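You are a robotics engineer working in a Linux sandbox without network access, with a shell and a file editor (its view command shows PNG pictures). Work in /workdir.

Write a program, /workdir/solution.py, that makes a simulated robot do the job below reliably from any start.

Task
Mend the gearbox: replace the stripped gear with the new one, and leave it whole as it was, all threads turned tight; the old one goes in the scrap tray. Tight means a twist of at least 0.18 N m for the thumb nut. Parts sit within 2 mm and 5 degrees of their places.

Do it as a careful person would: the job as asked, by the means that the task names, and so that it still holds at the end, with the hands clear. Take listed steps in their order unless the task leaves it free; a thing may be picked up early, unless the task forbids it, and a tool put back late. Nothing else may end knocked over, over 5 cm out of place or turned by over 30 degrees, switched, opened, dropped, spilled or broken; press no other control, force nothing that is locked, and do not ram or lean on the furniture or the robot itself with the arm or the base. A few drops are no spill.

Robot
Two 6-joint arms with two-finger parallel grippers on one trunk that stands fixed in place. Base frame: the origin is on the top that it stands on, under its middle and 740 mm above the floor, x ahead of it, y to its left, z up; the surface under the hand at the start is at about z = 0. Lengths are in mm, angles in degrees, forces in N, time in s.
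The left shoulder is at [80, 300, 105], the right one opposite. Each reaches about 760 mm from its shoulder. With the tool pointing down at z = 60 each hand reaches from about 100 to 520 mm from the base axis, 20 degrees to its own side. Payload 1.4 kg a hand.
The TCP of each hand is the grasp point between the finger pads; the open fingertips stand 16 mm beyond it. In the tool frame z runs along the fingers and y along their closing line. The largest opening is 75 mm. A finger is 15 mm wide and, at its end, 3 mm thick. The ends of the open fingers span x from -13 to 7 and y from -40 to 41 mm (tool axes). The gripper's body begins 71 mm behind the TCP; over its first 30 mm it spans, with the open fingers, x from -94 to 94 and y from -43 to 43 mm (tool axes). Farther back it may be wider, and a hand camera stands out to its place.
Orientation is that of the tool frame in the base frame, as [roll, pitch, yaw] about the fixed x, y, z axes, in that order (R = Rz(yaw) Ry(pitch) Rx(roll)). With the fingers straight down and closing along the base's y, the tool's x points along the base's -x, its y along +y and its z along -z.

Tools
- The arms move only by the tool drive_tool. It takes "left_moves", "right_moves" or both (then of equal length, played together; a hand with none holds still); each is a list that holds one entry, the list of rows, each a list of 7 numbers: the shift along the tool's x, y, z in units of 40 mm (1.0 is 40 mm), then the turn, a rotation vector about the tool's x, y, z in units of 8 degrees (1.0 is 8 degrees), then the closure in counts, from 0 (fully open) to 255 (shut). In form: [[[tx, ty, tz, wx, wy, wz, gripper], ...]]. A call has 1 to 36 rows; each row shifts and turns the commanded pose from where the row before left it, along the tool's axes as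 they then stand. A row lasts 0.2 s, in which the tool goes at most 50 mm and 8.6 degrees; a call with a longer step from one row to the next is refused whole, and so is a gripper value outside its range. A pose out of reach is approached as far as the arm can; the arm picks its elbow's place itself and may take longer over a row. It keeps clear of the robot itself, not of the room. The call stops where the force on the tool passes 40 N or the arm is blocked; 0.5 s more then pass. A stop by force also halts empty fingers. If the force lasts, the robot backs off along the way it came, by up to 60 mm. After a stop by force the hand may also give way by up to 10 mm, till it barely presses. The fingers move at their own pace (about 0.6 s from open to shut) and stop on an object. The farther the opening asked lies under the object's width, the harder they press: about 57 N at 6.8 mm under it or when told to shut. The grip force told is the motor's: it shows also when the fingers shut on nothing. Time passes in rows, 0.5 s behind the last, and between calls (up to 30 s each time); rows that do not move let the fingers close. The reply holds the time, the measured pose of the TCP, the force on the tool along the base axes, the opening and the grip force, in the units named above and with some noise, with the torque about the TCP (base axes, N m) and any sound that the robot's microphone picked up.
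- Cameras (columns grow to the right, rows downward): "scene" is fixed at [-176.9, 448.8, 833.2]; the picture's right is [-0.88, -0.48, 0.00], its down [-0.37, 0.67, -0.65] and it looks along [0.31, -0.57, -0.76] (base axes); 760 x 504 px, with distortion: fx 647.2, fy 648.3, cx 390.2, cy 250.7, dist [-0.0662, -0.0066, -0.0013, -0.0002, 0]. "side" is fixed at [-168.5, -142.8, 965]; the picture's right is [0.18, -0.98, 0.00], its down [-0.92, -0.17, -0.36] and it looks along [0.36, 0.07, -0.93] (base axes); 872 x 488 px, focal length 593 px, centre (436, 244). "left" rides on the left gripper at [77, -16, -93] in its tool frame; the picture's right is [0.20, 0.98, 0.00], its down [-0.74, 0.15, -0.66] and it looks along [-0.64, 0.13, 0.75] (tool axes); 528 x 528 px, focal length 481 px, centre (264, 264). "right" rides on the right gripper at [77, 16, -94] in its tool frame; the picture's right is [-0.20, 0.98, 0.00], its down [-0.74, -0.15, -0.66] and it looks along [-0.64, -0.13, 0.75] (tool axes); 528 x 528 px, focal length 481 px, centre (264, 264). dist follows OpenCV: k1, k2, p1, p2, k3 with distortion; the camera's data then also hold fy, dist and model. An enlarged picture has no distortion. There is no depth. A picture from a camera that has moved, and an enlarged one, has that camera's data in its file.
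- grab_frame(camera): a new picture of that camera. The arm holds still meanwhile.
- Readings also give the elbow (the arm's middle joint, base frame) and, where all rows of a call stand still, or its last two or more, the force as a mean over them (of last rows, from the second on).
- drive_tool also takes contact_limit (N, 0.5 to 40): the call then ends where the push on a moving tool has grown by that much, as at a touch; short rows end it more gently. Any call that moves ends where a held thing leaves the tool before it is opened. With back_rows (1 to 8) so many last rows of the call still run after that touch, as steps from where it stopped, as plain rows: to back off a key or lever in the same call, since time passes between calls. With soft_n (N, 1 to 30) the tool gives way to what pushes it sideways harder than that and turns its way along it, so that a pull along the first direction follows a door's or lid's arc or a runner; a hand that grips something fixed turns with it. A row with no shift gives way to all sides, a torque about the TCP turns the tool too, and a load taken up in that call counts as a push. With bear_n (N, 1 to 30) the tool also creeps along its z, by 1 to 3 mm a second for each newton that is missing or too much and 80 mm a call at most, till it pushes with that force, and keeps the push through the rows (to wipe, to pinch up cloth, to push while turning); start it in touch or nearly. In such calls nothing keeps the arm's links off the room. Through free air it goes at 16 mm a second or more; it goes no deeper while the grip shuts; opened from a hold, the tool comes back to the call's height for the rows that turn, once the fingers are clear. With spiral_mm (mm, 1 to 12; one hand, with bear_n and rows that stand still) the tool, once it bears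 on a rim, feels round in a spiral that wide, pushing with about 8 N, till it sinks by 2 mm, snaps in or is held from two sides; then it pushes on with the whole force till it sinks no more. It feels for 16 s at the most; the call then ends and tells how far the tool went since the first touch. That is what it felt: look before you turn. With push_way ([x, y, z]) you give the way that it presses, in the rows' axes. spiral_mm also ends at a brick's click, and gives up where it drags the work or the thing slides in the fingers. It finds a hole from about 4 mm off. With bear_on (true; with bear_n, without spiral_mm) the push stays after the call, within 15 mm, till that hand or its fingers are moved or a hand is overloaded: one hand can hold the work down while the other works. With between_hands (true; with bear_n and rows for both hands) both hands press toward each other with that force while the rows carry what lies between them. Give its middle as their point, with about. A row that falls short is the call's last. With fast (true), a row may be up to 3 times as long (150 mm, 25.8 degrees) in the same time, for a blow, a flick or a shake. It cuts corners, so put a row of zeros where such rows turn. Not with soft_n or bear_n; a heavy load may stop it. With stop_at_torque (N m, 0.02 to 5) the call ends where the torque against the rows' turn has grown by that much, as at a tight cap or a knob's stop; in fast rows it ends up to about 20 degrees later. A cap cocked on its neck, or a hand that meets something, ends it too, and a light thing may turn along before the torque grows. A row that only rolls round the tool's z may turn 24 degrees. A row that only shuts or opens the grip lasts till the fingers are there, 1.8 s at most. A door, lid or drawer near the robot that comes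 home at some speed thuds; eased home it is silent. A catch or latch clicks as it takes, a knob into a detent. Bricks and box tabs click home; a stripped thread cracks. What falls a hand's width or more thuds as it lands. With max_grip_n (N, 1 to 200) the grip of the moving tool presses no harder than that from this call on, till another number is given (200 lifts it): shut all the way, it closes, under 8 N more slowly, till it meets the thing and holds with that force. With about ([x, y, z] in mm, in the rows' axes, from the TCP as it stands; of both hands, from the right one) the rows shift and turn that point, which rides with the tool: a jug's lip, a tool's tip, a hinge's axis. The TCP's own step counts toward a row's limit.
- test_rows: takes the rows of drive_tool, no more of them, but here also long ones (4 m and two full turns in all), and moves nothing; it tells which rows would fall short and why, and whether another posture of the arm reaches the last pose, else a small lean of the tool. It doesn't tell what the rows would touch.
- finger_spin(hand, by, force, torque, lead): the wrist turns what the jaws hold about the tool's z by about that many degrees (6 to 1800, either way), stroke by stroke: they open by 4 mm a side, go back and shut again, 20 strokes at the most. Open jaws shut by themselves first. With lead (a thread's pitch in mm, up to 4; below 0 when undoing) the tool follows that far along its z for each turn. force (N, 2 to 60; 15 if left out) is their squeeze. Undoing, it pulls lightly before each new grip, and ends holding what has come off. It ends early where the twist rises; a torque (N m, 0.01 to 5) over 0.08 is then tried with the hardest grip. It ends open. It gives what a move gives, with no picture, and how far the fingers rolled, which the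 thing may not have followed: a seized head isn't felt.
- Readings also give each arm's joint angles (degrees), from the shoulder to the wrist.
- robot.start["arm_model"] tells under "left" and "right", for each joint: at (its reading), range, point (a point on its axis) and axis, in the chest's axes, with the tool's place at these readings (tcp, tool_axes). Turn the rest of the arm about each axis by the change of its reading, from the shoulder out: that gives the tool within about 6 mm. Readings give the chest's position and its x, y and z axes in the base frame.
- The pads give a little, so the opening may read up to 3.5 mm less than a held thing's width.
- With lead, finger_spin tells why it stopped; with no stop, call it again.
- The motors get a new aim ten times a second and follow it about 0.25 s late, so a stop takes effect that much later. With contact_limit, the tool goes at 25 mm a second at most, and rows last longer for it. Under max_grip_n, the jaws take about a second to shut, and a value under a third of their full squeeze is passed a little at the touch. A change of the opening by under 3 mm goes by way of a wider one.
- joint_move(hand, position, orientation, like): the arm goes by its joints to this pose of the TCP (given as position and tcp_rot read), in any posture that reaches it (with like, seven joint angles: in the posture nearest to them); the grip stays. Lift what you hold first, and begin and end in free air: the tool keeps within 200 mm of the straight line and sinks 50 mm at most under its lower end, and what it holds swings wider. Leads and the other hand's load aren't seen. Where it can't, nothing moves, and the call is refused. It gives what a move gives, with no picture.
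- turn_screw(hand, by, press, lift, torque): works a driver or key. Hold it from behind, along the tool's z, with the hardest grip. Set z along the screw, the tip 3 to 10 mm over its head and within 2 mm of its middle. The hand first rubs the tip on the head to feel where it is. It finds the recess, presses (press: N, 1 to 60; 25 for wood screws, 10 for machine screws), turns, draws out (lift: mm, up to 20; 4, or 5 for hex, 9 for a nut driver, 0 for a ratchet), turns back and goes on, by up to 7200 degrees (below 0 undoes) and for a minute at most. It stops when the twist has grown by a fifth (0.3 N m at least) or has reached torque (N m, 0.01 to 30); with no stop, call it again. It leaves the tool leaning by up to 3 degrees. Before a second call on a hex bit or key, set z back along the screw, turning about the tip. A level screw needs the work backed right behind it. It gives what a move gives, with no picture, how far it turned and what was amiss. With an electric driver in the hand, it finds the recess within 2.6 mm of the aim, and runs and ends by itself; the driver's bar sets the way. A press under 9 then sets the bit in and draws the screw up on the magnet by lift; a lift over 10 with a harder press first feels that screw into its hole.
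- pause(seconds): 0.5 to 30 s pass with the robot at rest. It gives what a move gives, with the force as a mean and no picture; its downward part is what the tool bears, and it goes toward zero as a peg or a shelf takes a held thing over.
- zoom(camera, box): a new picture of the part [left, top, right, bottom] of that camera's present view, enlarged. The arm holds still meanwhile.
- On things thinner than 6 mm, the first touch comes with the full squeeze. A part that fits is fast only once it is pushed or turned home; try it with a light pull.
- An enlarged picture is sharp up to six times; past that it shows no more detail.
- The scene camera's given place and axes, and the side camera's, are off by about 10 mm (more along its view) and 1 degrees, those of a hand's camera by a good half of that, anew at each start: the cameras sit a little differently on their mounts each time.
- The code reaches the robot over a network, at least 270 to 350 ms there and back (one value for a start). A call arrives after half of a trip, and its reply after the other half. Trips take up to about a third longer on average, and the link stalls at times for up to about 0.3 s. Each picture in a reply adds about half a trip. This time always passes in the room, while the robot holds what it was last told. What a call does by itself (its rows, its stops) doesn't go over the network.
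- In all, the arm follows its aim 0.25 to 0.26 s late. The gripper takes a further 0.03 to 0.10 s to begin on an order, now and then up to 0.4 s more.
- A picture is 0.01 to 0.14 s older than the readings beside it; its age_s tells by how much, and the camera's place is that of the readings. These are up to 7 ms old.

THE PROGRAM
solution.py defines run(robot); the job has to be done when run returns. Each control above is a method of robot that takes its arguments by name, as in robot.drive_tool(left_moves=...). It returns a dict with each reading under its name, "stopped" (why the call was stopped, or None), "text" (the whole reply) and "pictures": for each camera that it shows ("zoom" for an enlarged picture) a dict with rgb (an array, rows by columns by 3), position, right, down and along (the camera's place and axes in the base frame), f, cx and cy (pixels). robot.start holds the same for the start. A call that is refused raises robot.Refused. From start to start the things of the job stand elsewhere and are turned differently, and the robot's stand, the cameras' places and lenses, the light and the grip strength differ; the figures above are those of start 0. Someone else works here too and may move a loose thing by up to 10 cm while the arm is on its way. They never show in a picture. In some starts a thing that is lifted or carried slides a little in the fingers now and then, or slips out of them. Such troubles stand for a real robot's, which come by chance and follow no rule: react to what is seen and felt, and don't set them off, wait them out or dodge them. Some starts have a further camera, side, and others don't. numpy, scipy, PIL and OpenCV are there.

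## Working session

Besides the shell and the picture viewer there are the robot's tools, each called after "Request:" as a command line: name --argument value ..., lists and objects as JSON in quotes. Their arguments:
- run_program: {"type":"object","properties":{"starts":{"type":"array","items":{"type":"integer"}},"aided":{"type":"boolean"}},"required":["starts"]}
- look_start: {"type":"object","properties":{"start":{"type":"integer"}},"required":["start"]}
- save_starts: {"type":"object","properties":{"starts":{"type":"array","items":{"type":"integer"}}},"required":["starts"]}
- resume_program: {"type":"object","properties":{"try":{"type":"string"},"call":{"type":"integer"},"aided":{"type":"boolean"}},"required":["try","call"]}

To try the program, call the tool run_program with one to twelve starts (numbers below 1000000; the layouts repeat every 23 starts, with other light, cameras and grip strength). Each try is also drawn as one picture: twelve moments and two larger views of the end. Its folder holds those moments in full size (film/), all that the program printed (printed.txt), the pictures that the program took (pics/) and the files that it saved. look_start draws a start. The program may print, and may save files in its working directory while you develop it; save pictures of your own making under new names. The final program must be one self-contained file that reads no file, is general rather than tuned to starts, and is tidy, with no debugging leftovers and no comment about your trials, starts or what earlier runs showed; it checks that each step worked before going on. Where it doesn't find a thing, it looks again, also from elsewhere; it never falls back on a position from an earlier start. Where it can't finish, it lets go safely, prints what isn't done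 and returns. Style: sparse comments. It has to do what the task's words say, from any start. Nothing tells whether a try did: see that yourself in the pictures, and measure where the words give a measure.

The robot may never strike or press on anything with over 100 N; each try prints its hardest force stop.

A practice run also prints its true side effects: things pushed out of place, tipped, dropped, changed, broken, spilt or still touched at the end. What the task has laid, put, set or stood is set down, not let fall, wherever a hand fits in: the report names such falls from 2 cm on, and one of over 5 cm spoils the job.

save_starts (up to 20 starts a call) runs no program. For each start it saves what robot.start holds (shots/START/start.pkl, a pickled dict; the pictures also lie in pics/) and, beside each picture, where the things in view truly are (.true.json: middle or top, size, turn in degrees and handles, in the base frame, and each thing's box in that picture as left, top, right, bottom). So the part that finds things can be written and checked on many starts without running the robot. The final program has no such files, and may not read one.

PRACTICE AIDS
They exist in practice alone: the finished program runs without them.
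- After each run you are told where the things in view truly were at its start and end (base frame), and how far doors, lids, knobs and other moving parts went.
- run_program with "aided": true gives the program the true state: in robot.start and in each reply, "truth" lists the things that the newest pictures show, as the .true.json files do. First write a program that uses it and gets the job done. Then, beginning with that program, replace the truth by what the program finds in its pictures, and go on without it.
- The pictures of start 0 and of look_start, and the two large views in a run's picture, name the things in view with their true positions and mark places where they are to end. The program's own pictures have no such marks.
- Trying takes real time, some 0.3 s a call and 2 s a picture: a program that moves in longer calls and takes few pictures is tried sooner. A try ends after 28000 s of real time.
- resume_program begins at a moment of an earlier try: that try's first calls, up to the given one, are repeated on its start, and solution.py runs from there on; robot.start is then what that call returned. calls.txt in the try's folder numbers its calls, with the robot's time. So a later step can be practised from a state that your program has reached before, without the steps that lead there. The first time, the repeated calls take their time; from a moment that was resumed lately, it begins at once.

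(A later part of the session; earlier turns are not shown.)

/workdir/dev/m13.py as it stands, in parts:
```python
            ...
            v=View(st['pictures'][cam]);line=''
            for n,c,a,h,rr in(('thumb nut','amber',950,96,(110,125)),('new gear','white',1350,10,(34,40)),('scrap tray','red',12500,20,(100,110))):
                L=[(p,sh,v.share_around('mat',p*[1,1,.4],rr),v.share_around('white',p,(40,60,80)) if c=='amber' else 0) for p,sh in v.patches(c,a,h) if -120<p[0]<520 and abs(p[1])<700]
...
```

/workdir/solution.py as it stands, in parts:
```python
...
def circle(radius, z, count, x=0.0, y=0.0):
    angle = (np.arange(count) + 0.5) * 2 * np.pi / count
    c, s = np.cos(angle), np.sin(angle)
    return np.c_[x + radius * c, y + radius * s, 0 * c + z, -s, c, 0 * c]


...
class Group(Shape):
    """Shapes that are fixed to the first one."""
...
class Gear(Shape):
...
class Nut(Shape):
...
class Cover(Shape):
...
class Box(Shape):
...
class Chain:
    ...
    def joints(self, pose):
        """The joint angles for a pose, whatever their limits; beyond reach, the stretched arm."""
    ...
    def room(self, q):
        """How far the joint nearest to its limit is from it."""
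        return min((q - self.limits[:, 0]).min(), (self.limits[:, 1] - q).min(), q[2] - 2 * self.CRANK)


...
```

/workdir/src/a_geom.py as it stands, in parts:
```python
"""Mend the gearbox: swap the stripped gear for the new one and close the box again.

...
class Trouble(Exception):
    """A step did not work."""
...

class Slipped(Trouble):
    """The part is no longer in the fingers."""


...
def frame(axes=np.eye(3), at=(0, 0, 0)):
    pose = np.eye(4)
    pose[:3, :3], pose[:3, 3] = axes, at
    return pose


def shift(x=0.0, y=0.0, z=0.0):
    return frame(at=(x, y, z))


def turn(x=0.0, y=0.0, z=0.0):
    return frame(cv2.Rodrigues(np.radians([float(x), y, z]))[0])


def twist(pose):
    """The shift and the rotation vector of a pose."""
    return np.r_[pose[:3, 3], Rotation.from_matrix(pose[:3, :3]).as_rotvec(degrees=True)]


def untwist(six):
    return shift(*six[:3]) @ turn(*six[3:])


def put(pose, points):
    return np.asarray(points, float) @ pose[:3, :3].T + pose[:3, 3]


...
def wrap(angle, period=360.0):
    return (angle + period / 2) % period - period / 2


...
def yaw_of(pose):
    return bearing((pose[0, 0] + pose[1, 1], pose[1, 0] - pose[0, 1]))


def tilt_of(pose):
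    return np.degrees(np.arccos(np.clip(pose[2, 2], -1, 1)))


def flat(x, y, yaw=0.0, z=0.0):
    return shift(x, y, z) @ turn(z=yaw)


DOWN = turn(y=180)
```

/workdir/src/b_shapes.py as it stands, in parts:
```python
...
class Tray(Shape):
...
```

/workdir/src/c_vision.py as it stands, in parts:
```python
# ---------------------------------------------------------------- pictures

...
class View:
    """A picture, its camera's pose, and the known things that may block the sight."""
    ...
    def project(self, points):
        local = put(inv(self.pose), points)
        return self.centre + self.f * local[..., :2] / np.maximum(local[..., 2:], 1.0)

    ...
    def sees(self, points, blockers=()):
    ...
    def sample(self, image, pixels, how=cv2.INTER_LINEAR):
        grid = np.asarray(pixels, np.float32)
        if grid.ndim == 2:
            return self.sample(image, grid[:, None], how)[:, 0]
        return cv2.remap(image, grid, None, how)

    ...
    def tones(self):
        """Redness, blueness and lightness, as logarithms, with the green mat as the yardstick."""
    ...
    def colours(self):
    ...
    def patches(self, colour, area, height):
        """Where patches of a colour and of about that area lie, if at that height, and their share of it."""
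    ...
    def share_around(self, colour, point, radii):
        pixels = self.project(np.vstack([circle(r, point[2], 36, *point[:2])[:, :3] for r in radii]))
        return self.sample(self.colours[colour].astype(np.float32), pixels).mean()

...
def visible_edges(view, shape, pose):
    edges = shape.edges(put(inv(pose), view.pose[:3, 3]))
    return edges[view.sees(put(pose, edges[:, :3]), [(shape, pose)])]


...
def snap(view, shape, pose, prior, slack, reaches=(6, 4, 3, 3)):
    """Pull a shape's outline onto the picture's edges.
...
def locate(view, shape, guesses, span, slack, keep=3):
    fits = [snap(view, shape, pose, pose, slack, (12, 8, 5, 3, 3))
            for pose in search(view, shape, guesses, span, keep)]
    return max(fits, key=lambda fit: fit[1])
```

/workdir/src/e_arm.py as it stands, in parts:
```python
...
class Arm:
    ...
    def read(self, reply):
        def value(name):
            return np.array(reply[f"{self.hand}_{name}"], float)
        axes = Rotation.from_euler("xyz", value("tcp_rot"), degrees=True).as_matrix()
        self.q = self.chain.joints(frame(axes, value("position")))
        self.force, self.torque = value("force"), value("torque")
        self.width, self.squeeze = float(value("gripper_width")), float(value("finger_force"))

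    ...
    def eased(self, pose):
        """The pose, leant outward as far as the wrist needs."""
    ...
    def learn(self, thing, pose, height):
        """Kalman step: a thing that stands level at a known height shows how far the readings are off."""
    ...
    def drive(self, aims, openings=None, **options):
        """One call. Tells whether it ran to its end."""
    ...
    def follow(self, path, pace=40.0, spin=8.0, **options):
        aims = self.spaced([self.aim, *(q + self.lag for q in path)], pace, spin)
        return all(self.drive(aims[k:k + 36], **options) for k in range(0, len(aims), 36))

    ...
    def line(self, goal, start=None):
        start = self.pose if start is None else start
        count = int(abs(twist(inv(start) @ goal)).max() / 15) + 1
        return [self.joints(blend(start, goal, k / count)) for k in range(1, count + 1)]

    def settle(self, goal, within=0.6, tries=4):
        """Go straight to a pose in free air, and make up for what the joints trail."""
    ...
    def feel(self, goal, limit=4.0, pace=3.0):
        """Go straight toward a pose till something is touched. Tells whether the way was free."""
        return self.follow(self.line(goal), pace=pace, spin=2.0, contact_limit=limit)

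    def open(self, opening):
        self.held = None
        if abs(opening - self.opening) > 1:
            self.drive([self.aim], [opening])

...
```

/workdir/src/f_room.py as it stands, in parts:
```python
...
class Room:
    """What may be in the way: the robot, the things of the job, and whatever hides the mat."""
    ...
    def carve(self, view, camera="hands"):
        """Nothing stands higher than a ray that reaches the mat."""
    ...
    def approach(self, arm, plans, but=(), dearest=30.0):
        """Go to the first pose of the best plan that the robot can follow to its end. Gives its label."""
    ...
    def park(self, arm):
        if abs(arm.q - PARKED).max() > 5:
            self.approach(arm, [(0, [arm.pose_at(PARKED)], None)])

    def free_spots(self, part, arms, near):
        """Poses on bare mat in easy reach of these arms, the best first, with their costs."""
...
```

```bash
cd /workdir && cat >> src/c_vision.py <<'E'
def refit(view, shape, pose, span=12.0, slack=(9, 9, 9, 3, 3, 9)):
    """The best fit near a pose, which keeps its yaw as far as the shape's symmetry allows."""
    yaws = np.arange(-3, 3) * shape.period / 6 if 0 < shape.period < 90 else (-3, 0, 3) if shape.period else (0,)
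    fit = snap(view, shape, pose, pose, slack, (8, 5, 3, 3))
    if fit[1] < 0.85:
        guesses = [pose @ flat(0, 0, yaw, z) for yaw in yaws for z in (-10, -5, 0, 5, 10)]
        fit = max(fit, locate(view, shape, guesses, span, slack), key=lambda f: f[1])
    if 0.3 < fit[1] < 0.7:
        middle = shift(z=shape.middle)
        guesses = [fit[0] @ middle @ untwist((0, 0, z, x, y, 0)) @ inv(middle)
                   for x, y, z in product((-4, 0, 4), (-4, 0, 4), (-6, 0, 6))]
        fit = max(fit, locate(view, shape, guesses, span, slack), key=lambda f: f[1])
    return unturned(shape, fit[0], pose), fit[1]


def unturned(shape, pose, like):
    turned = yaw_of(inv(like) @ pose)
    return pose @ turn(z=(wrap(turned, shape.period) if shape.period else 0) - turned)


E
cat > src/g_sight.py <<'E'
# ---------------------------------------------------------------- finding things

class Thing:
    """A thing of the job. Its patch is a colour, an area, a height and the radius of a ring within it."""

    def __init__(self, name, shape, patch, seat=None):
        self.name, self.shape, self.patch, self.seat = name, shape, patch, seat
        self.pose = None


class Bench:
    """The things of the job, and where the cameras last saw them."""

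    def __init__(self, robot):
        self.robot = robot
        self.arms = [Arm(robot, hand) for hand in ("left", "right")]
        self.box = Thing("gearbox", Box(), ("amber", 950, 98, 6))
        self.nut = Thing("thumb nut", Nut(), ("amber", 950, 14, 6), 84.0)
        self.cover = Thing("cover", Cover(), ("black", 650, 12, 7), 68.0)
        self.old = Thing("stripped gear", Gear(16), ("amber", 1300, 9, 13), 46.0)
        self.new = Thing("new gear", Gear(16), ("white", 1350, 9, 13), 46.0)
        self.tray = Thing("scrap tray", Tray(), ("red", 12500, 18, 35))
        self.mounted = {part: shift(z=part.seat) for part in (self.old, self.cover, self.nut)}
        self.room = Room(self.arms, [self.box, self.nut, self.cover, self.old, self.new, self.tray])
        self.cameras = [name for name in ("scene", "side") if name in robot.start["pictures"]]
        self.overviews = []

    def overview(self, pictures=None):
        for name in self.cameras:
            view = View((pictures or self.robot.grab_frame(camera=name)["pictures"])[name])
            self.room.carve(view, name)
            self.overviews.append((name, view))

    def survey(self):
        self.overview(self.robot.start["pictures"])
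        for arm in self.arms:
            arm.follow([np.r_[arm.q[0], PARKED[1:]], PARKED], pace=30.0)
            self.view(arm)
        self.find(self.box)
        on_top = put(self.box.pose, (0, 0, self.box.patch[2]))
        for name, view in self.overviews:
            for point, _ in view.patches(*self.box.patch[:3]):
                if norm(point - on_top) < 70:
                    self.room.misplaced[name] = (point - on_top)[:2]

    def hints(self, thing):
        """Where the fixed cameras suggest a thing to be, the likeliest first."""
        self.overview()
        ring = 1.2 * thing.shape.blocks[0][0] + np.array([10, 18])
        found = []
        for age, (name, view) in enumerate(self.overviews[:-7:-1]):
            for point, share in view.patches(*thing.patch[:3]):
                likely = view.share_around("mat", point * (1, 1, 0.4), ring) - 0.3 * abs(np.log(share))
                if likely > 0.1 and min(norm(point[:2] - arm.chain.foot) for arm in self.arms) < 480:
                    point[:2] -= self.room.misplaced.get(name, 0)
                    found.append((likely - 0.4 * (age >= len(self.cameras)), point))
        return [point for _, point in sorted(found, key=lambda f: -f[0])]

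    def places_to_look(self, thing):
        """The hints, and then the whole bench, outward from where the thing was."""
        known = thing if thing.pose is not None else self.box
        last = np.array([200.0, 0.0]) if known.pose is None else known.pose[:2, 3]
        bench = sorted(product(range(-10, 400, 110), range(-550, 551, 110)), key=lambda p: norm(p - last))
        for k, point in enumerate([last, *bench]):
            if k % 5 == 0:
                yield from self.hints(thing)[:5]
            yield np.r_[point, thing.patch[2]]

    def find(self, thing):
        tried = []
        for point in self.places_to_look(thing):
            if all(norm(point - other) > 35 for other in tried):
                tried.append(point)
                arm = self.nearest_arm(point)
                if self.gaze(arm, point) and self.look(arm, thing):
                    return
        raise Trouble(f"the {thing.name} is nowhere to be seen")

    def nearest_arm(self, point):
        return min(self.arms, key=lambda arm: norm(point[:2] - arm.chain.foot))

    def go(self, arm, plans, but=(), dearest=30.0):
        for other in self.arms:
            if other is not arm:
                self.room.park(other)
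        return self.room.approach(arm, plans, but, dearest)

    def gaze(self, arm, point):
        """Bring a point into the clear upper part of the hand's picture."""
        if not arm.held:
            arm.open(WIDEST)
        plans = []
        for yaw, lean, distance in product(range(0, 360, 20), (-25, -10, 5, 20), (170, 215, 260)):
            pose = shift(*point) @ turn(z=yaw) @ turn(y=lean) @ DOWN
            pose = pose @ shift(*-put(arm.mount, distance * np.array([0, -0.22, 0.975])))
            plans.append((abs(lean) / 60 + abs(pose[2, 3] - 160) / 80, [pose], None))
        try:
            self.go(arm, plans, dearest=4.0)
        except OutOfReach:
            return False
        return True

    def view(self, arm):
        """A picture from the hand; it also shows how a held part sits in the fingers."""
        view = arm.view()
        if arm.held:
            pose, score = refit(view, arm.held.shape, arm.pose @ arm.grip, 8.0, (3, 3, 3, 3, 3, 6))
            if score > 0.5:
                arm.grip = inv(arm.pose) @ pose
            view.blockers.append((arm.held.shape, arm.pose @ arm.grip))
        if arm.held is not self.cover:
            self.room.carve(view)
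        return view

    def outline(self, thing):
        if thing is not self.box:
            return thing.shape
        return Group(thing.shape, *((part.shape, seat) for part, seat in self.mounted.items()))

    def is_there(self, view, thing, pose, score):
        if score < 0.5:
            return False
        if thing is self.box:
            ends = [put(pose, circle(14, 54, 16, x)[:, :3]) for x in (45.5, -45.5)]
            seen = [view.project(end)[view.sees(end)] for end in ends]
            blue = [view.sample(view.tones[1] - view.tones[0], p).mean() if len(p) else 0.4 for p in seen]
            return blue[0] > blue[1]
        colour, _, height, radius = thing.patch
        ring = put(pose, circle(radius, height, 24)[:, :3])
        pixels = view.project(ring)[view.sees(ring)]
        return len(pixels) > 4 and view.sample(view.colours[colour].astype(np.float32), pixels).mean() > 0.3

    def sightings(self, view, thing):
        """Fits near where the thing was, then at the patches of its colour."""
        shape, (colour, area, height, _) = self.outline(thing), thing.patch
        span = 60.0 if thing is self.tray else 14.0
        if thing.pose is not None:
            yield refit(view, shape, thing.pose, 16.0)
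        if thing is self.box and self.nut not in self.mounted:
            colour, area, height, span = "blue", 1900, 56, 60.0
        period = thing.shape.period or 1
        for point, _ in sorted(view.patches(colour, area, height), key=lambda p: abs(np.log(p[1])))[:3]:
            guesses = [flat(*point[:2], yaw) for yaw in np.arange(0, period, 3.75 if period < 90 else 6)]
            pose, score = locate(view, shape, guesses, span, (9, 9, 9, 3, 3, 9))
            for flip in (0, 180) if thing is self.box else (0,):
                if score > 0.2:
                    yield refit(view, shape, pose @ turn(z=flip))

    def look(self, arm, thing):
        """Take a picture and renew the thing's pose. Gives the view, or None if the thing is not in it."""
        view = self.view(arm)
        for pose, score in self.sightings(view, thing):
            if self.is_there(view, thing, pose, score):
                if thing.pose is not None:
                    pose = unturned(thing.shape, pose, thing.pose)
                thing.pose = arm.learn(thing, pose, 0.0) if tilt_of(pose) < 10 and abs(pose[2, 3]) < 30 else pose
                self.note_mounted()
                relearnt = thing.pose @ inv(pose)
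                view.pose, view.blockers = relearnt @ view.pose, [(s, relearnt @ p) for s, p in view.blockers]
                return view
        return None

    def note_mounted(self):
        for part, seat in self.mounted.items():
            part.pose = self.box.pose @ seat

    def look_at_box(self, arm):
        view = self.look(arm, self.box) or self.look(arm, self.box)
        if not view:
            self.find(self.box)
            raise Trouble("the gearbox was not where it had been")
        return view

    def seat_of(self, view, part, slack=(0.5, 0.5, 4, 2, 2, 6)):
        """How a mounted part sits on the shaft, in the box's frame."""
        seat = self.mounted[part]
        view.blockers.append((self.box.shape, self.box.pose))
        yaws = (-7.5, 0, 7.5) if 0 < part.shape.period < 90 else (0,)
        guesses = [self.box.pose @ flat(0, 0, yaw_of(seat) + yaw, part.seat + z) for yaw in yaws for z in (0, 2, 4, 6, 8)]
        pose, score = max((snap(view, part.shape, g, g, slack, (5, 3, 3)) for g in guesses), key=lambda f: f[1])
        view.blockers.pop()
        return inv(self.box.pose) @ pose if self.is_there(view, part, pose, score) else None

    def meshing_yaws(self, view):
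        """The yaw that each neighbour's teeth ask of the middle gear."""
        yaws = []
        for teeth, x in self.box.shape.neighbours:
            gear = Gear(teeth)
            guesses = [self.box.pose @ flat(x, 0, k * gear.period / 6, self.new.seat) for k in range(6)]
            fits = [snap(view, gear, g, g, (0.4, 0.4, 0.3, 0.2, 0.2, 6), (5, 3, 3)) for g in guesses]
            phase = yaw_of(inv(self.box.pose) @ max(fits, key=lambda f: f[1])[0])
            yaws.append(-wrap(phase - gear.period / 2, gear.period) * teeth / 16)
        return yaws


E
cat > src/h_job.py <<'E'
# ---------------------------------------------------------------- the job

def upright(pose):
    """The pose without its yaw."""
    return pose @ turn(z=-yaw_of(pose))


def hold(part, yaw, lean=0.0):
    """The tool's pose for gripping a part, in the part's frame."""
    return flat(0, 0, yaw, part.shape.grip_height - 10 + abs(lean) / 12) @ turn(y=lean) @ shift(z=10) @ DOWN


class Job(Bench):
    @property
    def fitter(self):
        """The arm that works on the box."""
        return self.nearest_arm(self.box.pose[:3, 3])

    def on_shaft(self, z, yaw=0.0):
        return upright(self.box.pose) @ flat(0, 0, yaw, z)

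    def askew(self, pose):
        """A cost for a tool pose whose camera does not look across the box."""
        return 0.3 * (pose[:3, 0] @ self.box.pose[:3, 0]) ** 2

    # ---- loose parts

    def pick_up(self, arm, part, yaws=None):
        def lying():
            middle = put(part.pose, (0, 0, part.shape.middle))
            return upright(part.pose) if tilt_of(part.pose) > 5 else shift(*middle) @ shift(z=-part.shape.middle)

        arm.open(part.shape.grip_width + 20)
        plans = []
        for (cost, yaw), lean in product(yaws or [(0, yaw) for yaw in range(0, 360, 10)], (0, 12, -12, 24, -24)):
            grip = hold(part, yaw, lean)
            plans.append((cost + abs(lean) / 4, [lying() @ shift(z=35) @ grip, lying() @ grip], grip))
        grip, expected = self.go(arm, plans, [part]), part.pose
        for height in (15, 0):
            if not self.look(arm, part):
                self.find(part)
                raise Moved(f"the {part.name} was not where it had been")
            if norm((part.pose - expected)[:2, 3]) > 12:
                raise Moved(f"the {part.name} was not where it had been")
            arm.settle(lying() @ shift(z=height) @ grip, 1.5 if height else 1.0, 2 if height else 3)
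        arm.shut(part)
        arm.follow(arm.line(shift(z=20) @ arm.pose), pace=10.0)
        self.view(arm)

    def set_down(self, arm, spots, but=()):
        """Stand the held part on the best of some spots (cost, pose)."""
        part, plans = arm.held, []
        for (cost, spot), yaw in product(spots, range(0, 360, 180 if part is self.cover else 20)):
            level = spot @ turn(z=yaw) @ inv(arm.grip)
            low = arm.eased(level)
            lean = tilt_of(inv(level) @ low)
            low = shift(*(spot - low @ arm.grip)[:3, 3] + (0, 0, 0.4 * lean)) @ low
            if lean < (16 if part is self.old else 1):
                plans.append((cost + lean / 8, [arm.eased(shift(z=50) @ low), low], low))
        low = self.go(arm, plans, but)
        return low

    def release(self, arm, low):
        part = arm.held
        arm.follow(arm.line(shift(z=22) @ low), pace=15.0)
        for _ in range(3):
            arm.feel(shift(z=-8) @ low)
            if arm.pose[2, 3] < low[2, 3] + 6:
                break
        else:
            raise Trouble(f"the {part.name} met something on its way down")
        part.pose = arm.pose @ arm.grip
        arm.open(part.shape.grip_width + 16)
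        arm.follow(arm.line(arm.eased(shift(z=35) @ arm.pose)), pace=15.0)
        if not self.look(arm, part):
            raise Slipped(f"the {part.name} did not stay where it was put")

    def lay_aside(self, arm, arms=None):
        part = arm.held
        self.release(arm, self.set_down(arm, self.room.free_spots(part, arms or [arm], self.box.pose[:3, 3])))

    def fetch(self, part, yaws=None):
        """Get a loose part into the fitter's hand, upright."""
        if part.pose is None:
            self.find(part)
        for _ in range(6):
            arm = self.fitter
            if norm(part.pose[:2, 3] - arm.chain.foot) > 400:
                arm = self.nearest_arm(part.pose[:3, 3])
            try:
                try:
                    self.pick_up(arm, part, yaws and yaws())
                except OutOfReach:
                    arm = next(other for other in self.arms if other is not arm)
                    self.pick_up(arm, part)
            except Moved:
                continue
            if arm is self.fitter and tilt_of(DOWN @ arm.grip) < 7:
                return
            self.lay_aside(arm, [arm, self.fitter])
        raise Trouble(f"the {part.name} could not be fetched")

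    # ---- parts on the shaft

    def lift_off(self, part):
        arm, clear = self.fitter, self.box.shape.stud + 8
        arm.open(part.shape.grip_width + 14)
        plans = []
        for yaw in range(0, 360, 10):
            poses = [self.on_shaft(z) @ hold(part, yaw) for z in (clear, part.seat)]
            plans.append((self.askew(poses[0]), poses, hold(part, yaw)))
        grip = self.go(arm, plans, [self.box, *self.mounted])
        for z in (part.seat + 14, part.seat):
            self.look_at_box(arm)
            arm.settle(self.on_shaft(z) @ grip, 0.8, 3)
        arm.shut(part)
        del self.mounted[part]
        self.draw_up(arm)

    def draw_up(self, arm):
        for _ in range(4):
            sits = inv(self.box.pose) @ arm.pose @ arm.grip
            goal = self.box.pose @ flat(0, 0, yaw_of(sits), self.box.shape.stud + 8) @ inv(arm.grip)
            if arm.feel(goal, 9.0, 5.0):
                self.view(arm)
                return
        raise Trouble(f"the {arm.held.name} sticks on the shaft")

    def line_up(self, arm, z, yaw):
        """Bring the held part onto the shaft's axis, at a yaw in the box's frame."""
        for _ in range(3):
            self.look_at_box(arm)
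            goal = self.box.pose @ flat(0, 0, yaw, z) @ inv(arm.grip)
            off = twist(inv(goal) @ arm.pose)
            if norm(off[:2]) < 0.7 and abs(off[2]) < 2.5 and norm(off[3:]) < 0.8:
                return
            arm.settle(goal, 0.5, 3)

    def height_on_shaft(self, arm):
        return (inv(self.box.pose) @ arm.pose @ arm.grip)[2, 3]

    def slide_on(self, part, yaws):
        """Put the held part over the stud and down to its seat, at one of these yaws."""
        arm, stud = self.fitter, self.box.shape.stud

        def tool(z, yaw):
            return self.box.pose @ flat(0, 0, yaw, z) @ inv(arm.grip)

        plans = [(self.askew(tool(0, yaw)), [tool(stud + 14, yaw), tool(part.seat, yaw)], yaw) for yaw in yaws]
        yaw = self.go(arm, plans, [self.box, *self.mounted])
        if part is self.new:
            first, second = self.meshing_yaws(self.look_at_box(arm))
            yaw += first + wrap(second - first, part.shape.period) / 2
        self.line_up(arm, stud + 4, yaw)
        for _ in range(3):
            if arm.feel(tool(part.seat + 11, yaw), 5.0):
                break
        else:
            raise Trouble(f"the {part.name} does not go onto the shaft")
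        self.line_up(arm, part.seat + 11, yaw)
        arm.feel(tool(part.seat - 3, yaw), 4.0, 2.0)
        for swing in (1.5, 3, 6, 12):
            if self.height_on_shaft(arm) < part.seat + 1.3:
                break
            z = self.height_on_shaft(arm)
            arm.follow([arm.joints(tool(z, yaw + s * swing)) for s in (1, -1, 0)], spin=swing / 3, bear_n=3)
            arm.feel(tool(part.seat - 3, yaw), 4.0, 2.0)
        else:
            raise Trouble(f"the {part.name} does not go down to its seat")
        arm.open(part.shape.grip_width + 14)
        self.mounted[part] = flat(0, 0, yaw, part.seat)
        arm.follow(arm.line(tool(stud + 4, yaw)), pace=15.0)
        seat = self.seat_of(self.look_at_box(arm), part)
        if seat is None or seat[2, 3] > part.seat + 1.5 or tilt_of(seat) > 3:
            raise Trouble(f"the {part.name} does not sit as it should")

    # ---- the thumb nut

    def reach_for_nut(self, grip):
        """Go over the stud with room to turn. Gives the yaws at the two ends of a stroke."""
        arm, plans = self.fitter, []
        for middle, half in product(range(0, 360, 10), (75, 55, 35)):
            poses = [self.on_shaft(z, middle + s * half) @ grip for z, s in ((106, 0), (106, 1), (84, 1), (84, 0), (84, -1))]
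            plans.append(((75 - half) / 20 + self.askew(poses[0]), poses, (middle - half, middle + half)))
        return self.go(arm, plans, [self.box, *self.mounted])

    def roll(self, arm, z, start, end, grip, spin=20.0):
        count = int(np.ceil(abs(end - start) / spin))
        return [arm.joints(self.on_shaft(z + (yaw - start) / 360, yaw) @ grip) + arm.lag
                for yaw in np.linspace(start, end, count + 1)]

    def stroke(self, arm, z, start, end):
        """Grip the nut, turn it, let go and turn back, in one call."""
        aims, wide = self.roll(arm, z, start, end, hold(self.nut, 0)), arm.opening
        shut = [self.nut.shape.grip_width - 7] * (len(aims) + 1)
        arm.drive([aims[0], *aims, aims[-1], *aims[::-1]], [wide, *shut] + [wide] * len(aims), fast=True)
        arm.lag += 0.5 * (arm.aim - arm.q - arm.lag)
        arm.watched = None

    def nut_height(self, arm):
        seat = self.seat_of(self.look_at_box(arm), self.nut, (0.15, 0.15, 4, 0.5, 0.5, 1))
        if seat is None:
            raise Trouble("the thumb nut is not on the stud")
        self.mounted[self.nut] = shift(z=seat[2, 3])
        self.note_mounted()
        return seat[2, 3]

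    def straddle_nut(self, arm, undoing):
        """Look from both ends of the stroke, then put the open fingers around the nut."""
        grip = hold(self.nut, 0)
        arm.open(self.nut.shape.grip_width + 16)
        start, end = self.reach_for_nut(grip)[::1 if undoing else -1]
        self.look_at_box(arm)
        for yaw in (end, (start + end) / 2, start):
            arm.follow(arm.line(self.on_shaft(108, yaw) @ grip))
            self.look_at_box(arm)
        z = self.nut_height(arm)
        arm.settle(self.on_shaft(z, start) @ grip)
        return z, start, end

    def comes_off(self, arm):
        """Pull lightly on the held nut."""
        before = arm.pose
        arm.feel(shift(*7 * self.box.pose[:3, 2]) @ before, 5.0, 1.2)
        return (arm.pose - before)[2, 3] > 3.5

    def unscrew(self):
        arm, grip = self.fitter, hold(self.nut, 0)
        z, start, end = self.straddle_nut(arm, True)
        for count in range(int(11 * 360 / (end - start))):
            if count % 3 == 0:
                z = self.nut_height(arm)
            if z < self.box.shape.stud - 2.4:
                self.stroke(arm, z, start, end)
            else:
                arm.settle(self.on_shaft(z, start) @ grip, 1.0, 2)
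                self.nut.pose = self.on_shaft(z)
                arm.shut(self.nut)
                aims = self.roll(arm, z, start, end, grip)
                arm.drive(aims[1:], fast=True)
                if self.comes_off(arm):
                    del self.mounted[self.nut]
                    self.draw_up(arm)
                    return
                arm.held = None
                arm.drive([aims[-1], *aims[::-1]], [arm.opening] + [48] * len(aims), fast=True)
            z += (end - start) / 360
        raise Trouble("the thumb nut does not come off")

    # ---- the steps

    def remove_nut(self):
        self.unscrew()
        self.lay_aside(self.fitter)

    def remove_cover(self):
        self.lift_off(self.cover)
        self.cover_hold = yaw_of(inv(self.fitter.grip) @ DOWN)
        self.lay_aside(self.fitter)

    def scrap_old_gear(self):
        arm = self.fitter
        self.find(self.tray)
        self.lift_off(self.old)
        for _ in range(2):
            floor = flat(*self.tray.pose[:2, 3], yaw_of(self.tray.pose), self.tray.shape.floor)
            low = self.set_down(arm, [(abs(x) / 50, floor @ shift(x)) for x in (0, -24, 24)], [self.tray])
            before = self.tray.pose
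            if not self.look(arm, self.tray):
                raise Trouble("the scrap tray is not where it was")
            if norm((self.tray.pose - before)[:2, 3]) < 6:
                break
        self.release(arm, low)

    def fit_new_gear(self):
        self.fetch(self.new)
        self.slide_on(self.new, np.arange(16) * 22.5)

    def fit_cover(self):
        self.fetch(self.cover, lambda: [((d / 25) ** 2, yaw_of(self.cover.pose) + self.cover_hold + d)
                                        for d in range(-40, 41, 10)])
        self.slide_on(self.cover, [0])

    def fit_nut(self):
        self.fetch(self.nut)

    def steps(self):
        return [self.survey, self.remove_nut, self.remove_cover, self.scrap_old_gear, self.fit_new_gear,
                self.fit_cover, self.fit_nut]


def run(robot):
    for step in Job(robot).steps():
        step()
E
python3 - <<'E'
s=open('/workdir/src/a_geom.py').read()
s=s.replace('''class Slipped(Trouble):''','''class Moved(Trouble):
    """A thing is no longer where it was."""


class Slipped(Trouble):''')
open('/workdir/src/a_geom.py','w').write(s)
E
cat > dev/debug.py <<'E'


# ======================= development only
import pickle, time, traceback, sys, os
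np.set_printoptions(precision=1, suppress=True, linewidth=220)
LOG = None
T0 = time.time()
def say(*a):
    print(f'[{Spy.n} {Spy.t:.0f}]', *a, file=LOG, flush=True)
class Spy:
    n = 0; t = 0; truth = None; pic = 0
    def __init__(s, robot): s.r = robot; s.start = robot.start; s.Refused = robot.Refused
    def __getattr__(s, name):
        if name.startswith('__'): raise AttributeError(name)
        def call(**kw):
            Spy.n += 1
            r = getattr(s.r, name)(**kw)
            Spy.t = r.get('time', Spy.t); Spy.last = r
            if name not in ('test_rows', 'grab_frame', 'zoom'):
                h = 'left' if 'left_moves' in kw or kw.get('hand') == 'left' else 'right'
                ex = [l[:130] for l in r['text'].split('\n') if not l.startswith(('left_', 'right_', 'chest', 'time', 'right joints allow', 'left joints allow', 'stops so far', 'truth'))]
                who = '<'.join(f.name for f in traceback.extract_stack()[-3:-7:-1] if f.name not in ('follow', '<genexpr>', 'w'))
                say('  ', h[0], who, len(kw.get(h + '_moves', [[]])[0]), *[f'{k}={v}' for k, v in kw.items() if 'moves' not in k], 'p', np.array(r[h + '_position']), 'F', np.array(r[h + '_force']), 'Tz', r[h + '_torque'][2], 'w', r[h + '_gripper_width'], r[h + '_finger_force'], *ex)
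            return r
        return call
def overlay(view, items, name):
    k = 2; im = cv2.resize(view.rgb[..., ::-1], None, fx=k, fy=k, interpolation=cv2.INTER_CUBIC)
    for shape, pose in items:
        e = visible_edges(view, shape, pose)
        for u in (view.project(put(pose, e[:, :3])) + .5) * k - .5: cv2.circle(im, (int(u[0] * 8), int(u[1] * 8)), 9, (255, 0, 255), -1, cv2.LINE_AA, 3)
    cv2.imwrite(f'o{Spy.n:03d}_{name}.jpg', im, [1, 70])
def spy(cls, name, after):
    f = getattr(cls, name, None)
    if f is None: return
    def w(*a, **k):
        t = time.process_time(); r = f(*a, **k); Spy.cpu = round(time.process_time() - t, 1); after(r, *a, **k); return r
    setattr(cls, name, w)
def six(p): return None if p is None else np.r_[p[:3, 3], np.degrees(p[:2, 2]), yaw_of(p)]
def _there(r, s, view, thing, pose, score): Spy.score = round(float(score), 2); r or say('   not there', thing.name, six(pose), Spy.score)
def _look(r, s, arm, thing, *a, **k):
    say('look', arm.hand[0], thing.name, six(thing.pose) if r else 'NOT SEEN', getattr(Spy, 'score', 0), 'err', arm.errors[:9], 'cpu', Spy.cpu, *(('sits', six(inv(s.box.pose) @ arm.pose @ arm.grip)) if arm.held and thing is s.box else ()))
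    if r and OVER: overlay(r, [(s.outline(thing), thing.pose)] + r.blockers[1:], thing.name.split()[-1])
spy(Bench, 'is_there', _there); spy(Bench, 'look', _look)
spy(Bench, 'view', lambda r, s, arm, *a: arm.held and say('grip', arm.held.name, six(DOWN @ arm.grip)))
spy(Bench, 'seat_of', lambda r, s, v, part, *a: say('seat', part.name, six(r), Spy.score))
spy(Bench, 'meshing_yaws', lambda r, *a: say('mesh', np.array(r)))
spy(Bench, 'hints', lambda r, s, t: say('hints', t.name, *[p[:2].round() for p in r[:6]]))
spy(Arm, 'find_mount', lambda r, s, p: say('mount', s.hand, twist(s.mount @ inv(s.given_mount)), round(s.mount_score, 2)))
spy(Arm, 'settle', lambda r, s, goal, *a, **k: say('settled', twist(inv(goal) @ s.pose), 'lag', s.lag))
spy(Arm, 'objection', lambda r, *a: r and say('   no:', r[22:150]))
spy(Room, 'ranked', lambda r, s, arm, *a: say('ranked', arm.hand[0], len(r), np.array([p[0] for p in r[:4]]), arm.joints(r[0][1][0]).round() if r else '', 'cpu', Spy.cpu))
spy(Room, 'free_spots', lambda r, s, *a: (say('spots', *[(round(float(c), 1), *p[:2, 3].tolist()) for c, p in r[:3]]), cv2.imwrite('heights.png', np.clip(s.heights[::-1, ::-1], 0, 255).astype(np.uint8))))
spy(Job, 'height_on_shaft', lambda r, *a: say('height', round(r, 1)))
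_ti = Trouble.__init__
def _tinit(s, *a): _ti(s, *a); say('TROUBLE', type(s).__name__, *a)
Trouble.__init__ = _tinit
Spy.__reduce__ = lambda s: (int, ())
class _P(pickle.Pickler):
    def persistent_id(s, o): return o.__name__ if isinstance(o, type) and globals().get(o.__name__) is o and o.__module__ == Job.__module__ else None
class _U(pickle.Unpickler):
    def persistent_load(s, n): return globals()[n]
def keep(job, name):
    for _, v in job.overviews:
        for k in ('tones', 'colours', 'slopes'): v.__dict__.pop(k, None)
    with open(f'state_{name}.pkl', 'wb') as f: _P(f).dump((job, Spy.n))
    say('=====', name, 'call', Spy.n, 'real', round(time.time() - T0))
def run(robot):
    global LOG
    LOG = open('log.txt', 'w'); robot = Spy(robot)
    try:
        if RESUME:
            job, Spy.n = _U(open(f'/workdir/runs/{RESUME[0]}/state_{RESUME[1]}.pkl', 'rb')).load()
            for o in (job, *job.arms): o.robot = robot
            if 'exp' in globals(): return exp(job, robot)
        else: job = Job(robot)
        steps = job.steps(); names = [s.__name__ for s in steps]
        for step in steps[names.index(RESUME[1]) if RESUME else 0:]:
            keep(job, step.__name__)
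            if step.__name__ == UNTIL: return
            step()
        keep(job, 'end')
    except Exception:
        say(traceback.format_exc()); print(traceback.format_exc()[-300:])
E
cat > build.sh <<'E'
#!/bin/bash
# build.sh [run state [until [extra file]]]
cd /workdir
{ cat src/[a-y]_*.py dev/debug.py; if [ -n "$1" ]; then echo "RESUME=('$1','$2')"; else echo "RESUME=None"; fi; echo "UNTIL='$3'"; echo "OVER=${OVER:-1}"; [ -n "$4" ] && cat $4; } > solution.py
python3 -c "compile(open('solution.py').read(),'s','exec')"
E
chmod +x build.sh; ./build.sh
```

```text
(no output)
```

Request:
run_program --starts '[1]'

```text
start 1: the program ran to its end; ended at 183 s after 95 calls; force stops 0; side effects: none; picture: runs/014_start1/film.png
truly, at the start (base frame, mm): wrist gearbox middle [311.0, -164.0, 46.0], turned -91.0 degrees; steel pinion middle [312.0, -129.0, 56.0], turned -76.0 degrees; output gear middle [311.0, -210.0, 56.0], turned -82.0 degrees; new gear middle [133.0, -152.0, 10.0], turned -124.0 degrees; clear cover middle [311.0, -164.0, 76.0], turned -91.0 degrees; thumb nut middle [311.0, -164.0, 93.0], turned -91.0 degrees; stripped gear middle [311.0, -164.0, 56.0], turned -91.0 degrees; scrap tray top [210.0, 180.0, 4.0], turned -90.0 degrees; lid middle [525.0, 240.0, 153.0], turned -80.0 degrees; penetrating oil can middle [525.0, 240.0, 81.0], turned -80.0 degrees; spacer sleeve middle [260.0, 290.0, 15.0], turned -80.0 degrees; leaflet middle [478.0, -80.0, 133.0], turned -86.0 degrees; scrap tray middle [210.0, 180.0, 15.0], turned -90.0 degrees; parts bin middle [525.0, -510.0, 63.0], turned -90.0 degrees
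truly, at the end (base frame, mm): wrist gearbox middle [311.0, -164.0, 46.0], turned -91.0 degrees; steel pinion middle [311.0, -129.0, 56.0], turned -76.0 degrees; output gear middle [311.0, -210.0, 56.0], turned -82.0 degrees; new gear middle [133.0, -152.0, 10.0], turned -124.0 degrees; clear cover middle [311.0, -164.0, 76.0], turned -90.0 degrees; thumb nut middle [187.0, -82.0, 9.0], turned -33.0 degrees; stripped gear middle [311.0, -164.0, 56.0], turned -90.0 degrees; scrap tray top [210.0, 180.0, 4.0], turned -90.0 degrees; spacer sleeve middle [260.0, 290.0, 15.0], turned -80.0 degrees; leaflet middle [478.0, -80.0, 133.0], turned -86.0 degrees; scrap tray middle [210.0, 180.0, 15.0], turned -90.0 degrees; lid middle [525.0, 240.0, 153.0], turned -80.0 degrees; penetrating oil can middle [525.0, 240.0, 81.0], turned -80.0 degrees; parts bin middle [525.0, -510.0, 63.0], turned -90.0 degrees
f.cover)
    ~~~~~~~~~~~~~^^^^^^^^^^^^
  File "solution.py", line 1136, in lift_off
    self.look_at_box(arm)
    ~~~~~~~~~~~~~~~~^^^^^
  File "solution.py", line 998, in look_at_box
    raise Trouble("the gearbox was not where it had been")
<run_path>.Trouble: the gearbox was not where it had been
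```

```bash
cd /workdir && cut -c1-200 runs/014*/log.txt | head -70
```

```text
[0 0] ===== survey call 0 real 0
[1 3]    l survey<run 10 p [214.8 430.5 174.5] F [-0.7 -0.1 -0.5] Tz -0.01 w 75.1 0.0
[2 3] mount left [ 3.1 -2.1 -8.5 -0.6 -0.2  0.2] 0.89
[3 6]    r survey<run 10 p [ 216.7 -431.3  177.4] F [-0.8 -0.1  0.7] Tz -0.01 w 75.0 0.0
[4 6] mount right [-4.4  3.7 -2.3 -0.  -0.7  0.1] 0.91
[6 6] hints gearbox [ 315. -159.] [ 313. -190.] [ 315. -159.] [401.  69.] [ 313. -190.] [401.  69.]
[6 6] ranked r 48 [0.8 0.8 1.  1.2] [ 46.  -9. 102.  76. 113.  64.] cpu 0.0
[9 12]    r approach<go 10 p [ 254.6 -136.1  172.3] F [0.3 1.4 0. ] Tz 0.01 w 75.0 0.1
[10 12] look r gearbox [ 316.3 -161.5    0.     0.     0.   -88.8] 0.81 err [-0.  -0.1 -0.1 -0.5 -0.2  0.2 -0.  -0.  -0. ] cpu 1.5
[10 12] ===== remove_nut call 10 real 13
[11 15]    r open<straddle_nut<unscrew<remove_nut 1 p [ 254.8 -135.7  171.9] F [ 0.2 -0.2 -0.2] Tz -0.01 w 47.9 0.0
[11 15] ranked r 39 [2.5 2.5 2.6 2.7] [25. 13. 90. 78. 90. 25.] cpu 0.1
[14 18]    r approach<go 5 p [ 313.5 -163.1  126.9] F [-1.8 -0.5 -0.9] Tz 0.0 w 47.9 0.1
[15 18] look r gearbox [ 313.1 -163.3   -0.3    0.    -0.1  -90. ] 0.86 err [-0.1  0.1  0.2 -0.5 -0.   1.8  0.1 -0.5 -3.6] cpu 0.1
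[16 21]    r straddle_nut<unscrew 10 p [ 312.7 -163.7  126. ] F [-0.9 -0.7  0. ] Tz -0.03 w 47.9 0.0
[17 21] look r gearbox [ 312.9 -162.3   -0.    -0.    -0.2  -90.6] 0.84 err [-0.2  0.3  0.3 -0.4  0.1  2.4  1.  -0.  -4.5] cpu 0.5
[18 25]    r straddle_nut<unscrew 10 p [ 312.2 -163.   125.6] F [ 0.8  0.3 -1. ] Tz 0.01 w 47.9 0.1
[19 25] look r gearbox [ 312.9 -164.2    0.     0.     0.1  -90.9] 0.85 err [-0.2  0.2  0.2 -0.3  0.   2.4  1.4 -0.  -4. ] cpu 0.1
[20 28]    r straddle_nut<unscrew 10 p [ 309.6 -164.3  125.9] F [0.9 0.7 0.2] Tz 0.02 w 47.9 0.0
[21 28]    not there gearbox [ 312.3 -164.5   -0.5    0.3    0.3  -91. ] 0.83
[21 28]    not there gearbox [ 312.3 -164.5   -0.5    0.3    0.3  -91. ] 0.83
[21 28] look r gearbox [ 312.9 -164.    -0.1    0.2    0.2   89.1] 0.81 err [-0.2  0.1  0.2 -0.4 -0.   2.3  1.4  0.  -3.8] cpu 2.3
[22 28] look r gearbox [ 313.2 -163.8   -0.     0.1    0.1   89.2] 0.82 err [-0.2  0.1  0.2 -0.4 -0.   2.2  1.4  0.1 -3.7] cpu 0.5
[22 28] seat thumb nut [ 0.2  0.  83.9 -0.4 -0.  -0. ] 0.8
[23 34]    r settle 2 p [ 309.9 -165.4  102.8] F [-1.4  0.2  0.5] Tz -0.05 w 47.9 0.2
[24 34]    r settle 1 p [ 311.3 -164.4  100.9] F [1.6 0.1 0.1] Tz 0.02 w 47.9 0.0
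[25 36]    r settle 1 p [ 310.9 -164.4  101. ] F [ 0.2 -0.6  0.5] Tz -0.03 w 47.9 0.0
[26 37]    r settle 1 p [ 311.  -164.9  101.2] F [ 0.2 -0.3 -0.4] Tz 0.01 w 47.9 0.1
[26 37] settled [0.1 0.3 0.1 0.1 0.  0.1] lag [-0.1 -0.2  0.3 -0.2  0.2 -0.3]
[27 37] look r gearbox [ 313.2 -163.8    0.2    0.1    0.1   89.3] 0.82 err [-0.2  0.1  0.2 -0.4 -0.1  2.2  1.4  0.1 -3.6] cpu 0.5
[27 37] seat thumb nut [ 0.2  0.  83.6 -0.6  0.  -0. ] 0.78
[28 43]    r stroke<unscrew<remove_nut<run 20 fast=True p [ 310.  -165.   100.6] F [1.1 0.  1.2] Tz -0.02 w 47.7 0.1
[29 49]    r stroke<unscrew<remove_nut<run 20 fast=True p [ 310.  -166.3  101.3] F [0.3 0.5 0.9] Tz -0.01 w 47.7 0.0
[30 55]    r stroke<unscrew<remove_nut<run 20 fast=True p [ 310.2 -166.2  102.3] F [0.7 0.2 0.4] Tz 0.04 w 47.7 0.0
[31 55] look r gearbox [ 313.3 -163.8    0.3    0.    -0.2   89.3] 0.81 err [-0.2  0.1  0.2 -0.4  0.   2.2  1.4  0.1 -3.6] cpu 0.5
[31 55] seat thumb nut [ 0.2  0.  84.3 -0.2 -0.2 -0. ] 0.77
[32 62]    r stroke<unscrew<remove_nut<run 20 fast=True p [ 310.9 -164.8  101.8] F [ 1.2 -0.7 -0.3] Tz 0.06 w 48.1 0.1
[33 67]    r stroke<unscrew<remove_nut<run 20 fast=True p [ 310.1 -165.4  103. ] F [ 0.8  0.7 -0.3] Tz 0.04 w 47.9 0.1
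[34 73]    r stroke<unscrew<remove_nut<run 20 fast=True p [ 310.8 -164.7  103.3] F [ 0.9 -0.1  0.1] Tz 0.0 w 48.4 0.1
[35 73] look r gearbox [ 313.3 -164.1   -0.     0.     0.    89.2] 0.78 err [-0.2  0.1  0.2 -0.4  0.   2.2  1.4  0.1 -3.6] cpu 0.5
[35 73] seat thumb nut [ 0.3 -0.1 85.9 -0.4 -0.1 -0. ] 0.79
[36 80]    r stroke<unscrew<remove_nut<run 20 fast=True p [ 310.2 -165.1  103. ] F [ 0.2  0.1 -0.4] Tz 0.0 w 48.4 0.0
[37 85]    r stroke<unscrew<remove_nut<run 20 fast=True p [ 309.9 -165.4  103.9] F [1.6 0.5 0.2] Tz 0.0 w 48.4 0.0
[38 91]    r stroke<unscrew<remove_nut<run 20 fast=True p [ 309.6 -165.1  104.6] F [1.1 0.  0.7] Tz -0.01 w 48.4 0.0
[39 91] look r gearbox [ 313.4 -164.3    0.     0.    -0.2   89.3] 0.78 err [-0.2  0.1  0.2 -0.4  0.1  2.2  1.4  0.1 -3.6] cpu 0.5
[39 91] seat thumb nut [ 0.3 -0.1 86.7 -0.1 -0.2 -0. ] 0.78
[40 98]    r stroke<unscrew<remove_nut<run 20 fast=True p [ 309.8 -165.5  104.9] F [0.6 1.1 0.8] Tz 0.07 w 48.4 0.1
[41 104]    r stroke<unscrew<remove_nut<run 20 fast=True p [ 310.  -164.2  105. ] F [1.  0.1 0.2] Tz -0.01 w 48.4 0.0
[42 110]    r stroke<unscrew<remove_nut<run 20 fast=True p [ 310.5 -165.7  105.1] F [0.5 0.1 0.5] Tz 0.01 w 48.3 0.0
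[43 110] look r gearbox [ 313.2 -164.6   -0.    -0.2   -0.    89.2] 0.75 err [-0.2  0.2  0.2 -0.4  0.1  2.3  1.4  0.1 -3.6] cpu 0.5
[43 110] seat thumb nut [ 0.3 -0.3 88.2 -0.1 -0.2 -0. ] 0.76
[44 117]    r stroke<unscrew<remove_nut<run 20 fast=True p [ 311.  -165.4  106.3] F [1.6 1.3 0.2] Tz 0.03 w 48.3 0.0
[45 118]    r settle 1 p [ 310.3 -165.3  106.5] F [-0.4  0.1  0.5] Tz -0.01 w 48.3 0.1
[45 118] settled [ 0.2  0.1  0.1 -0.3 -0.1  0.1] lag [-0.5  0.2 -0.2  0.  -0.  -0.3]
[46 120]    r shut<unscrew<remove_nut<run 2 p [ 311.1 -165.8  106.4] F [1.7 0.9 1.4] Tz -0.04 w 30.1 53.4
[47 122]    r unscrew<remove_nut<run<<module> 8 fast=True p [ 314.5 -160.7  107.4] F [0.5 0.  1.7] Tz -0.02 w 30.4 53.1
[48 124]    r feel<comes_off 7 contact_limit=5.0 p [ 314.6 -161.2  107.3] F [1.2 1.2 0.6] Tz -0.01 w 30.4 53.4 stopped in row 4 (right hand): the force on the tool changed by as much as was asked; the
[49 127]    r unscrew<remove_nut<run<<module> 10 fast=True p [ 310.5 -167.8  108. ] F [ 1.8  0.6 -0.2] Tz -0.01 w 48.2 0.0
[50 128]    r settle 1 p [ 309.6 -167.3  108.5] F [ 0.7  0.5 -0.4] Tz -0.01 w 48.2 0.0
[51 129]    r settle 1 p [ 309.7 -166.5  107.6] F [ 0.1 -0.2  0.2] Tz 0.02 w 48.2 0.1
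[51 129] settled [-0.8 -0.8 -0.6 -0.   0.1  0.1] lag [-0.3  0.4  0.1 -0.7 -0.5  0.1]
[52 131]    r shut<unscrew<remove_nut<run 2 p [ 310.7 -165.2  107.7] F [ 0.6 -0.5  1.3] Tz -0.04 w 29.9 53.2
[53 134]    r unscrew<remove_nut<run<<module> 8 fast=True p [ 314.4 -160.6  108.4] F [1.4 1.6 8. ] Tz -0.04 w 29.8 53.5
[54 136]    r feel<comes_off 7 contact_limit=5.0 p [ 313.7 -158.8  113.9] F [-0.6 -0.6  0.5] Tz 0.03 w 29.8 53.6
[55 137]    r feel<draw_up 1 contact_limit=9.0 p [ 312.7 -160.6  115.8] F [ 0.2  1.1 -1.2] Tz 0.02 w 29.8 53.1
[56 137] grip thumb nut [ -2.3  -0.4 -20.4   1.8   1.   75.1]
[56 137] spots (0.4, 190.0, -80.0) (0.4, 310.0, -330.0) (0.4, 220.0, -20.0)
[56 137] ranked r 36 [0.7 0.7 0.8 0.8] [ 57.   6. 111.  61.  89.  10.] cpu 0.0
[59 142]    r approach<go 10 p [192.7 -77.6  67.2] F [1.  0.2 0.5] Tz -0.01 w 29.8 53.3
[60 143]    r release<lay_aside 2 p [190.7 -78.9  39.2] F [-0.1 -0.3  0.2] Tz -0.02 w 29.8 53.2
```

```bash
cd /workdir && cut -c1-170 runs/014*/log.txt | sed -n 71,80p; python3 - <<'E'
s=open('/workdir/src/g_sight.py').read()
a=s.index("        if thing is self.box:\n            ends");b=s.index("        colour, _, height, radius")
s=s[:a]+s[b:]
s=s.replace('''        if score < 0.5:
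            return False
''','''        if score < 0.5 or thing is self.box:
            return score > 0.5
''')
s=s.replace('''            for flip in (0, 180) if thing is self.box else (0,):
                if score > 0.2:
                    yield refit(view, shape, pose @ turn(z=flip))
''','''            if score > 0.2 and thing is self.box:
                yield max((refit(view, shape, pose @ turn(z=flip)) for flip in (0, 180)),
                          key=lambda fit: fit[1] + self.right_way_round(view, fit[0]))
            elif score > 0.2:
                yield refit(view, shape, pose)

    def right_way_round(self, view, pose):
        """The box's x points to its blue gear."""
        if self.box.pose is not None:
            return pose[:3, 0] @ self.box.pose[:3, 0]
        ring = view.project(put(pose, circle(14, 54, 24, self.box.shape.neighbours[1][1])[:, :3]))
        return 0.5 * view.sample(view.tones[1] - view.tones[0], ring).mean()
''')
open('/workdir/src/g_sight.py','w').write(s)
E
cat > lg.sh <<'E'
#!/bin/bash
# lg.sh run [from-pattern] [width] : log without plain moves
awk -v p="${2:-=====}" '$0~p{f=1} f' /workdir/runs/$1*/log.txt | sed 's/stopped in row \([0-9]*\) ([a-z ]*): the force on the tool changed.*/TOUCH \1/; s/  */ /g; s/\[ /[/g; s/ \]/]/g; s/ err \[[^]]*\] cpu [0-9.]*//; s/<run[^ ]*//' | cut -c1-${3:-150}
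E
chmod +x lg.sh; ./build.sh
```

```text
[61 145]    r feel<release 11 contact_limit=4.0 p [190.4 -78.5  20.1] F [ 0.8 -0.9 -0.3] Tz 0.0 w 29.8 53.3 stopped in row 9 (right hand): the force on the tool changed b
[62 147]    r open<release<lay_aside<remove_nut 1 p [190.9 -78.   20.1] F [ 0.4  0.4 -0.4] Tz -0.02 w 48.2 0.0
[63 148]    r release<lay_aside 3 p [191.2 -77.4  54.7] F [ 0.  -0.3 -0.4] Tz -0.02 w 48.2 0.2
[64 148] look r thumb nut [187.5 -79.8   2.5   0.7   0.  120.1] 0.82 err [-0.2  0.2  0.2 -0.4  0.1  2.3  1.4  0.1 -3.6] cpu 0.1
[64 148] ===== remove_cover call 64 real 243
[65 150]    r open<lift_off<remove_cover<run 1 p [190.6 -77.1  54.9] F [0.3 0.1 0.2] Tz 0.04 w 40.0 0.1
[65 150] ranked r 24 [1.5 1.7 1.8 1.9] [ 38.   2. 104.  74.  90. -95.] cpu 0.0
[68 154]    r approach<go 13 p [ 310.2 -160.8  118.2] F [-1.  -0.5  0.1] Tz -0.01 w 40.0 0.2
[69 154]    not there gearbox [ 313.6 -164.     0.5    0.2   -0.1   89.3] 0.74
[69 154] look r gearbox NOT SEEN 0.74 err [-0.2  0.2  0.2 -0.4  0.1  2.3  1.4  0.1 -3.6] cpu 0.4
```

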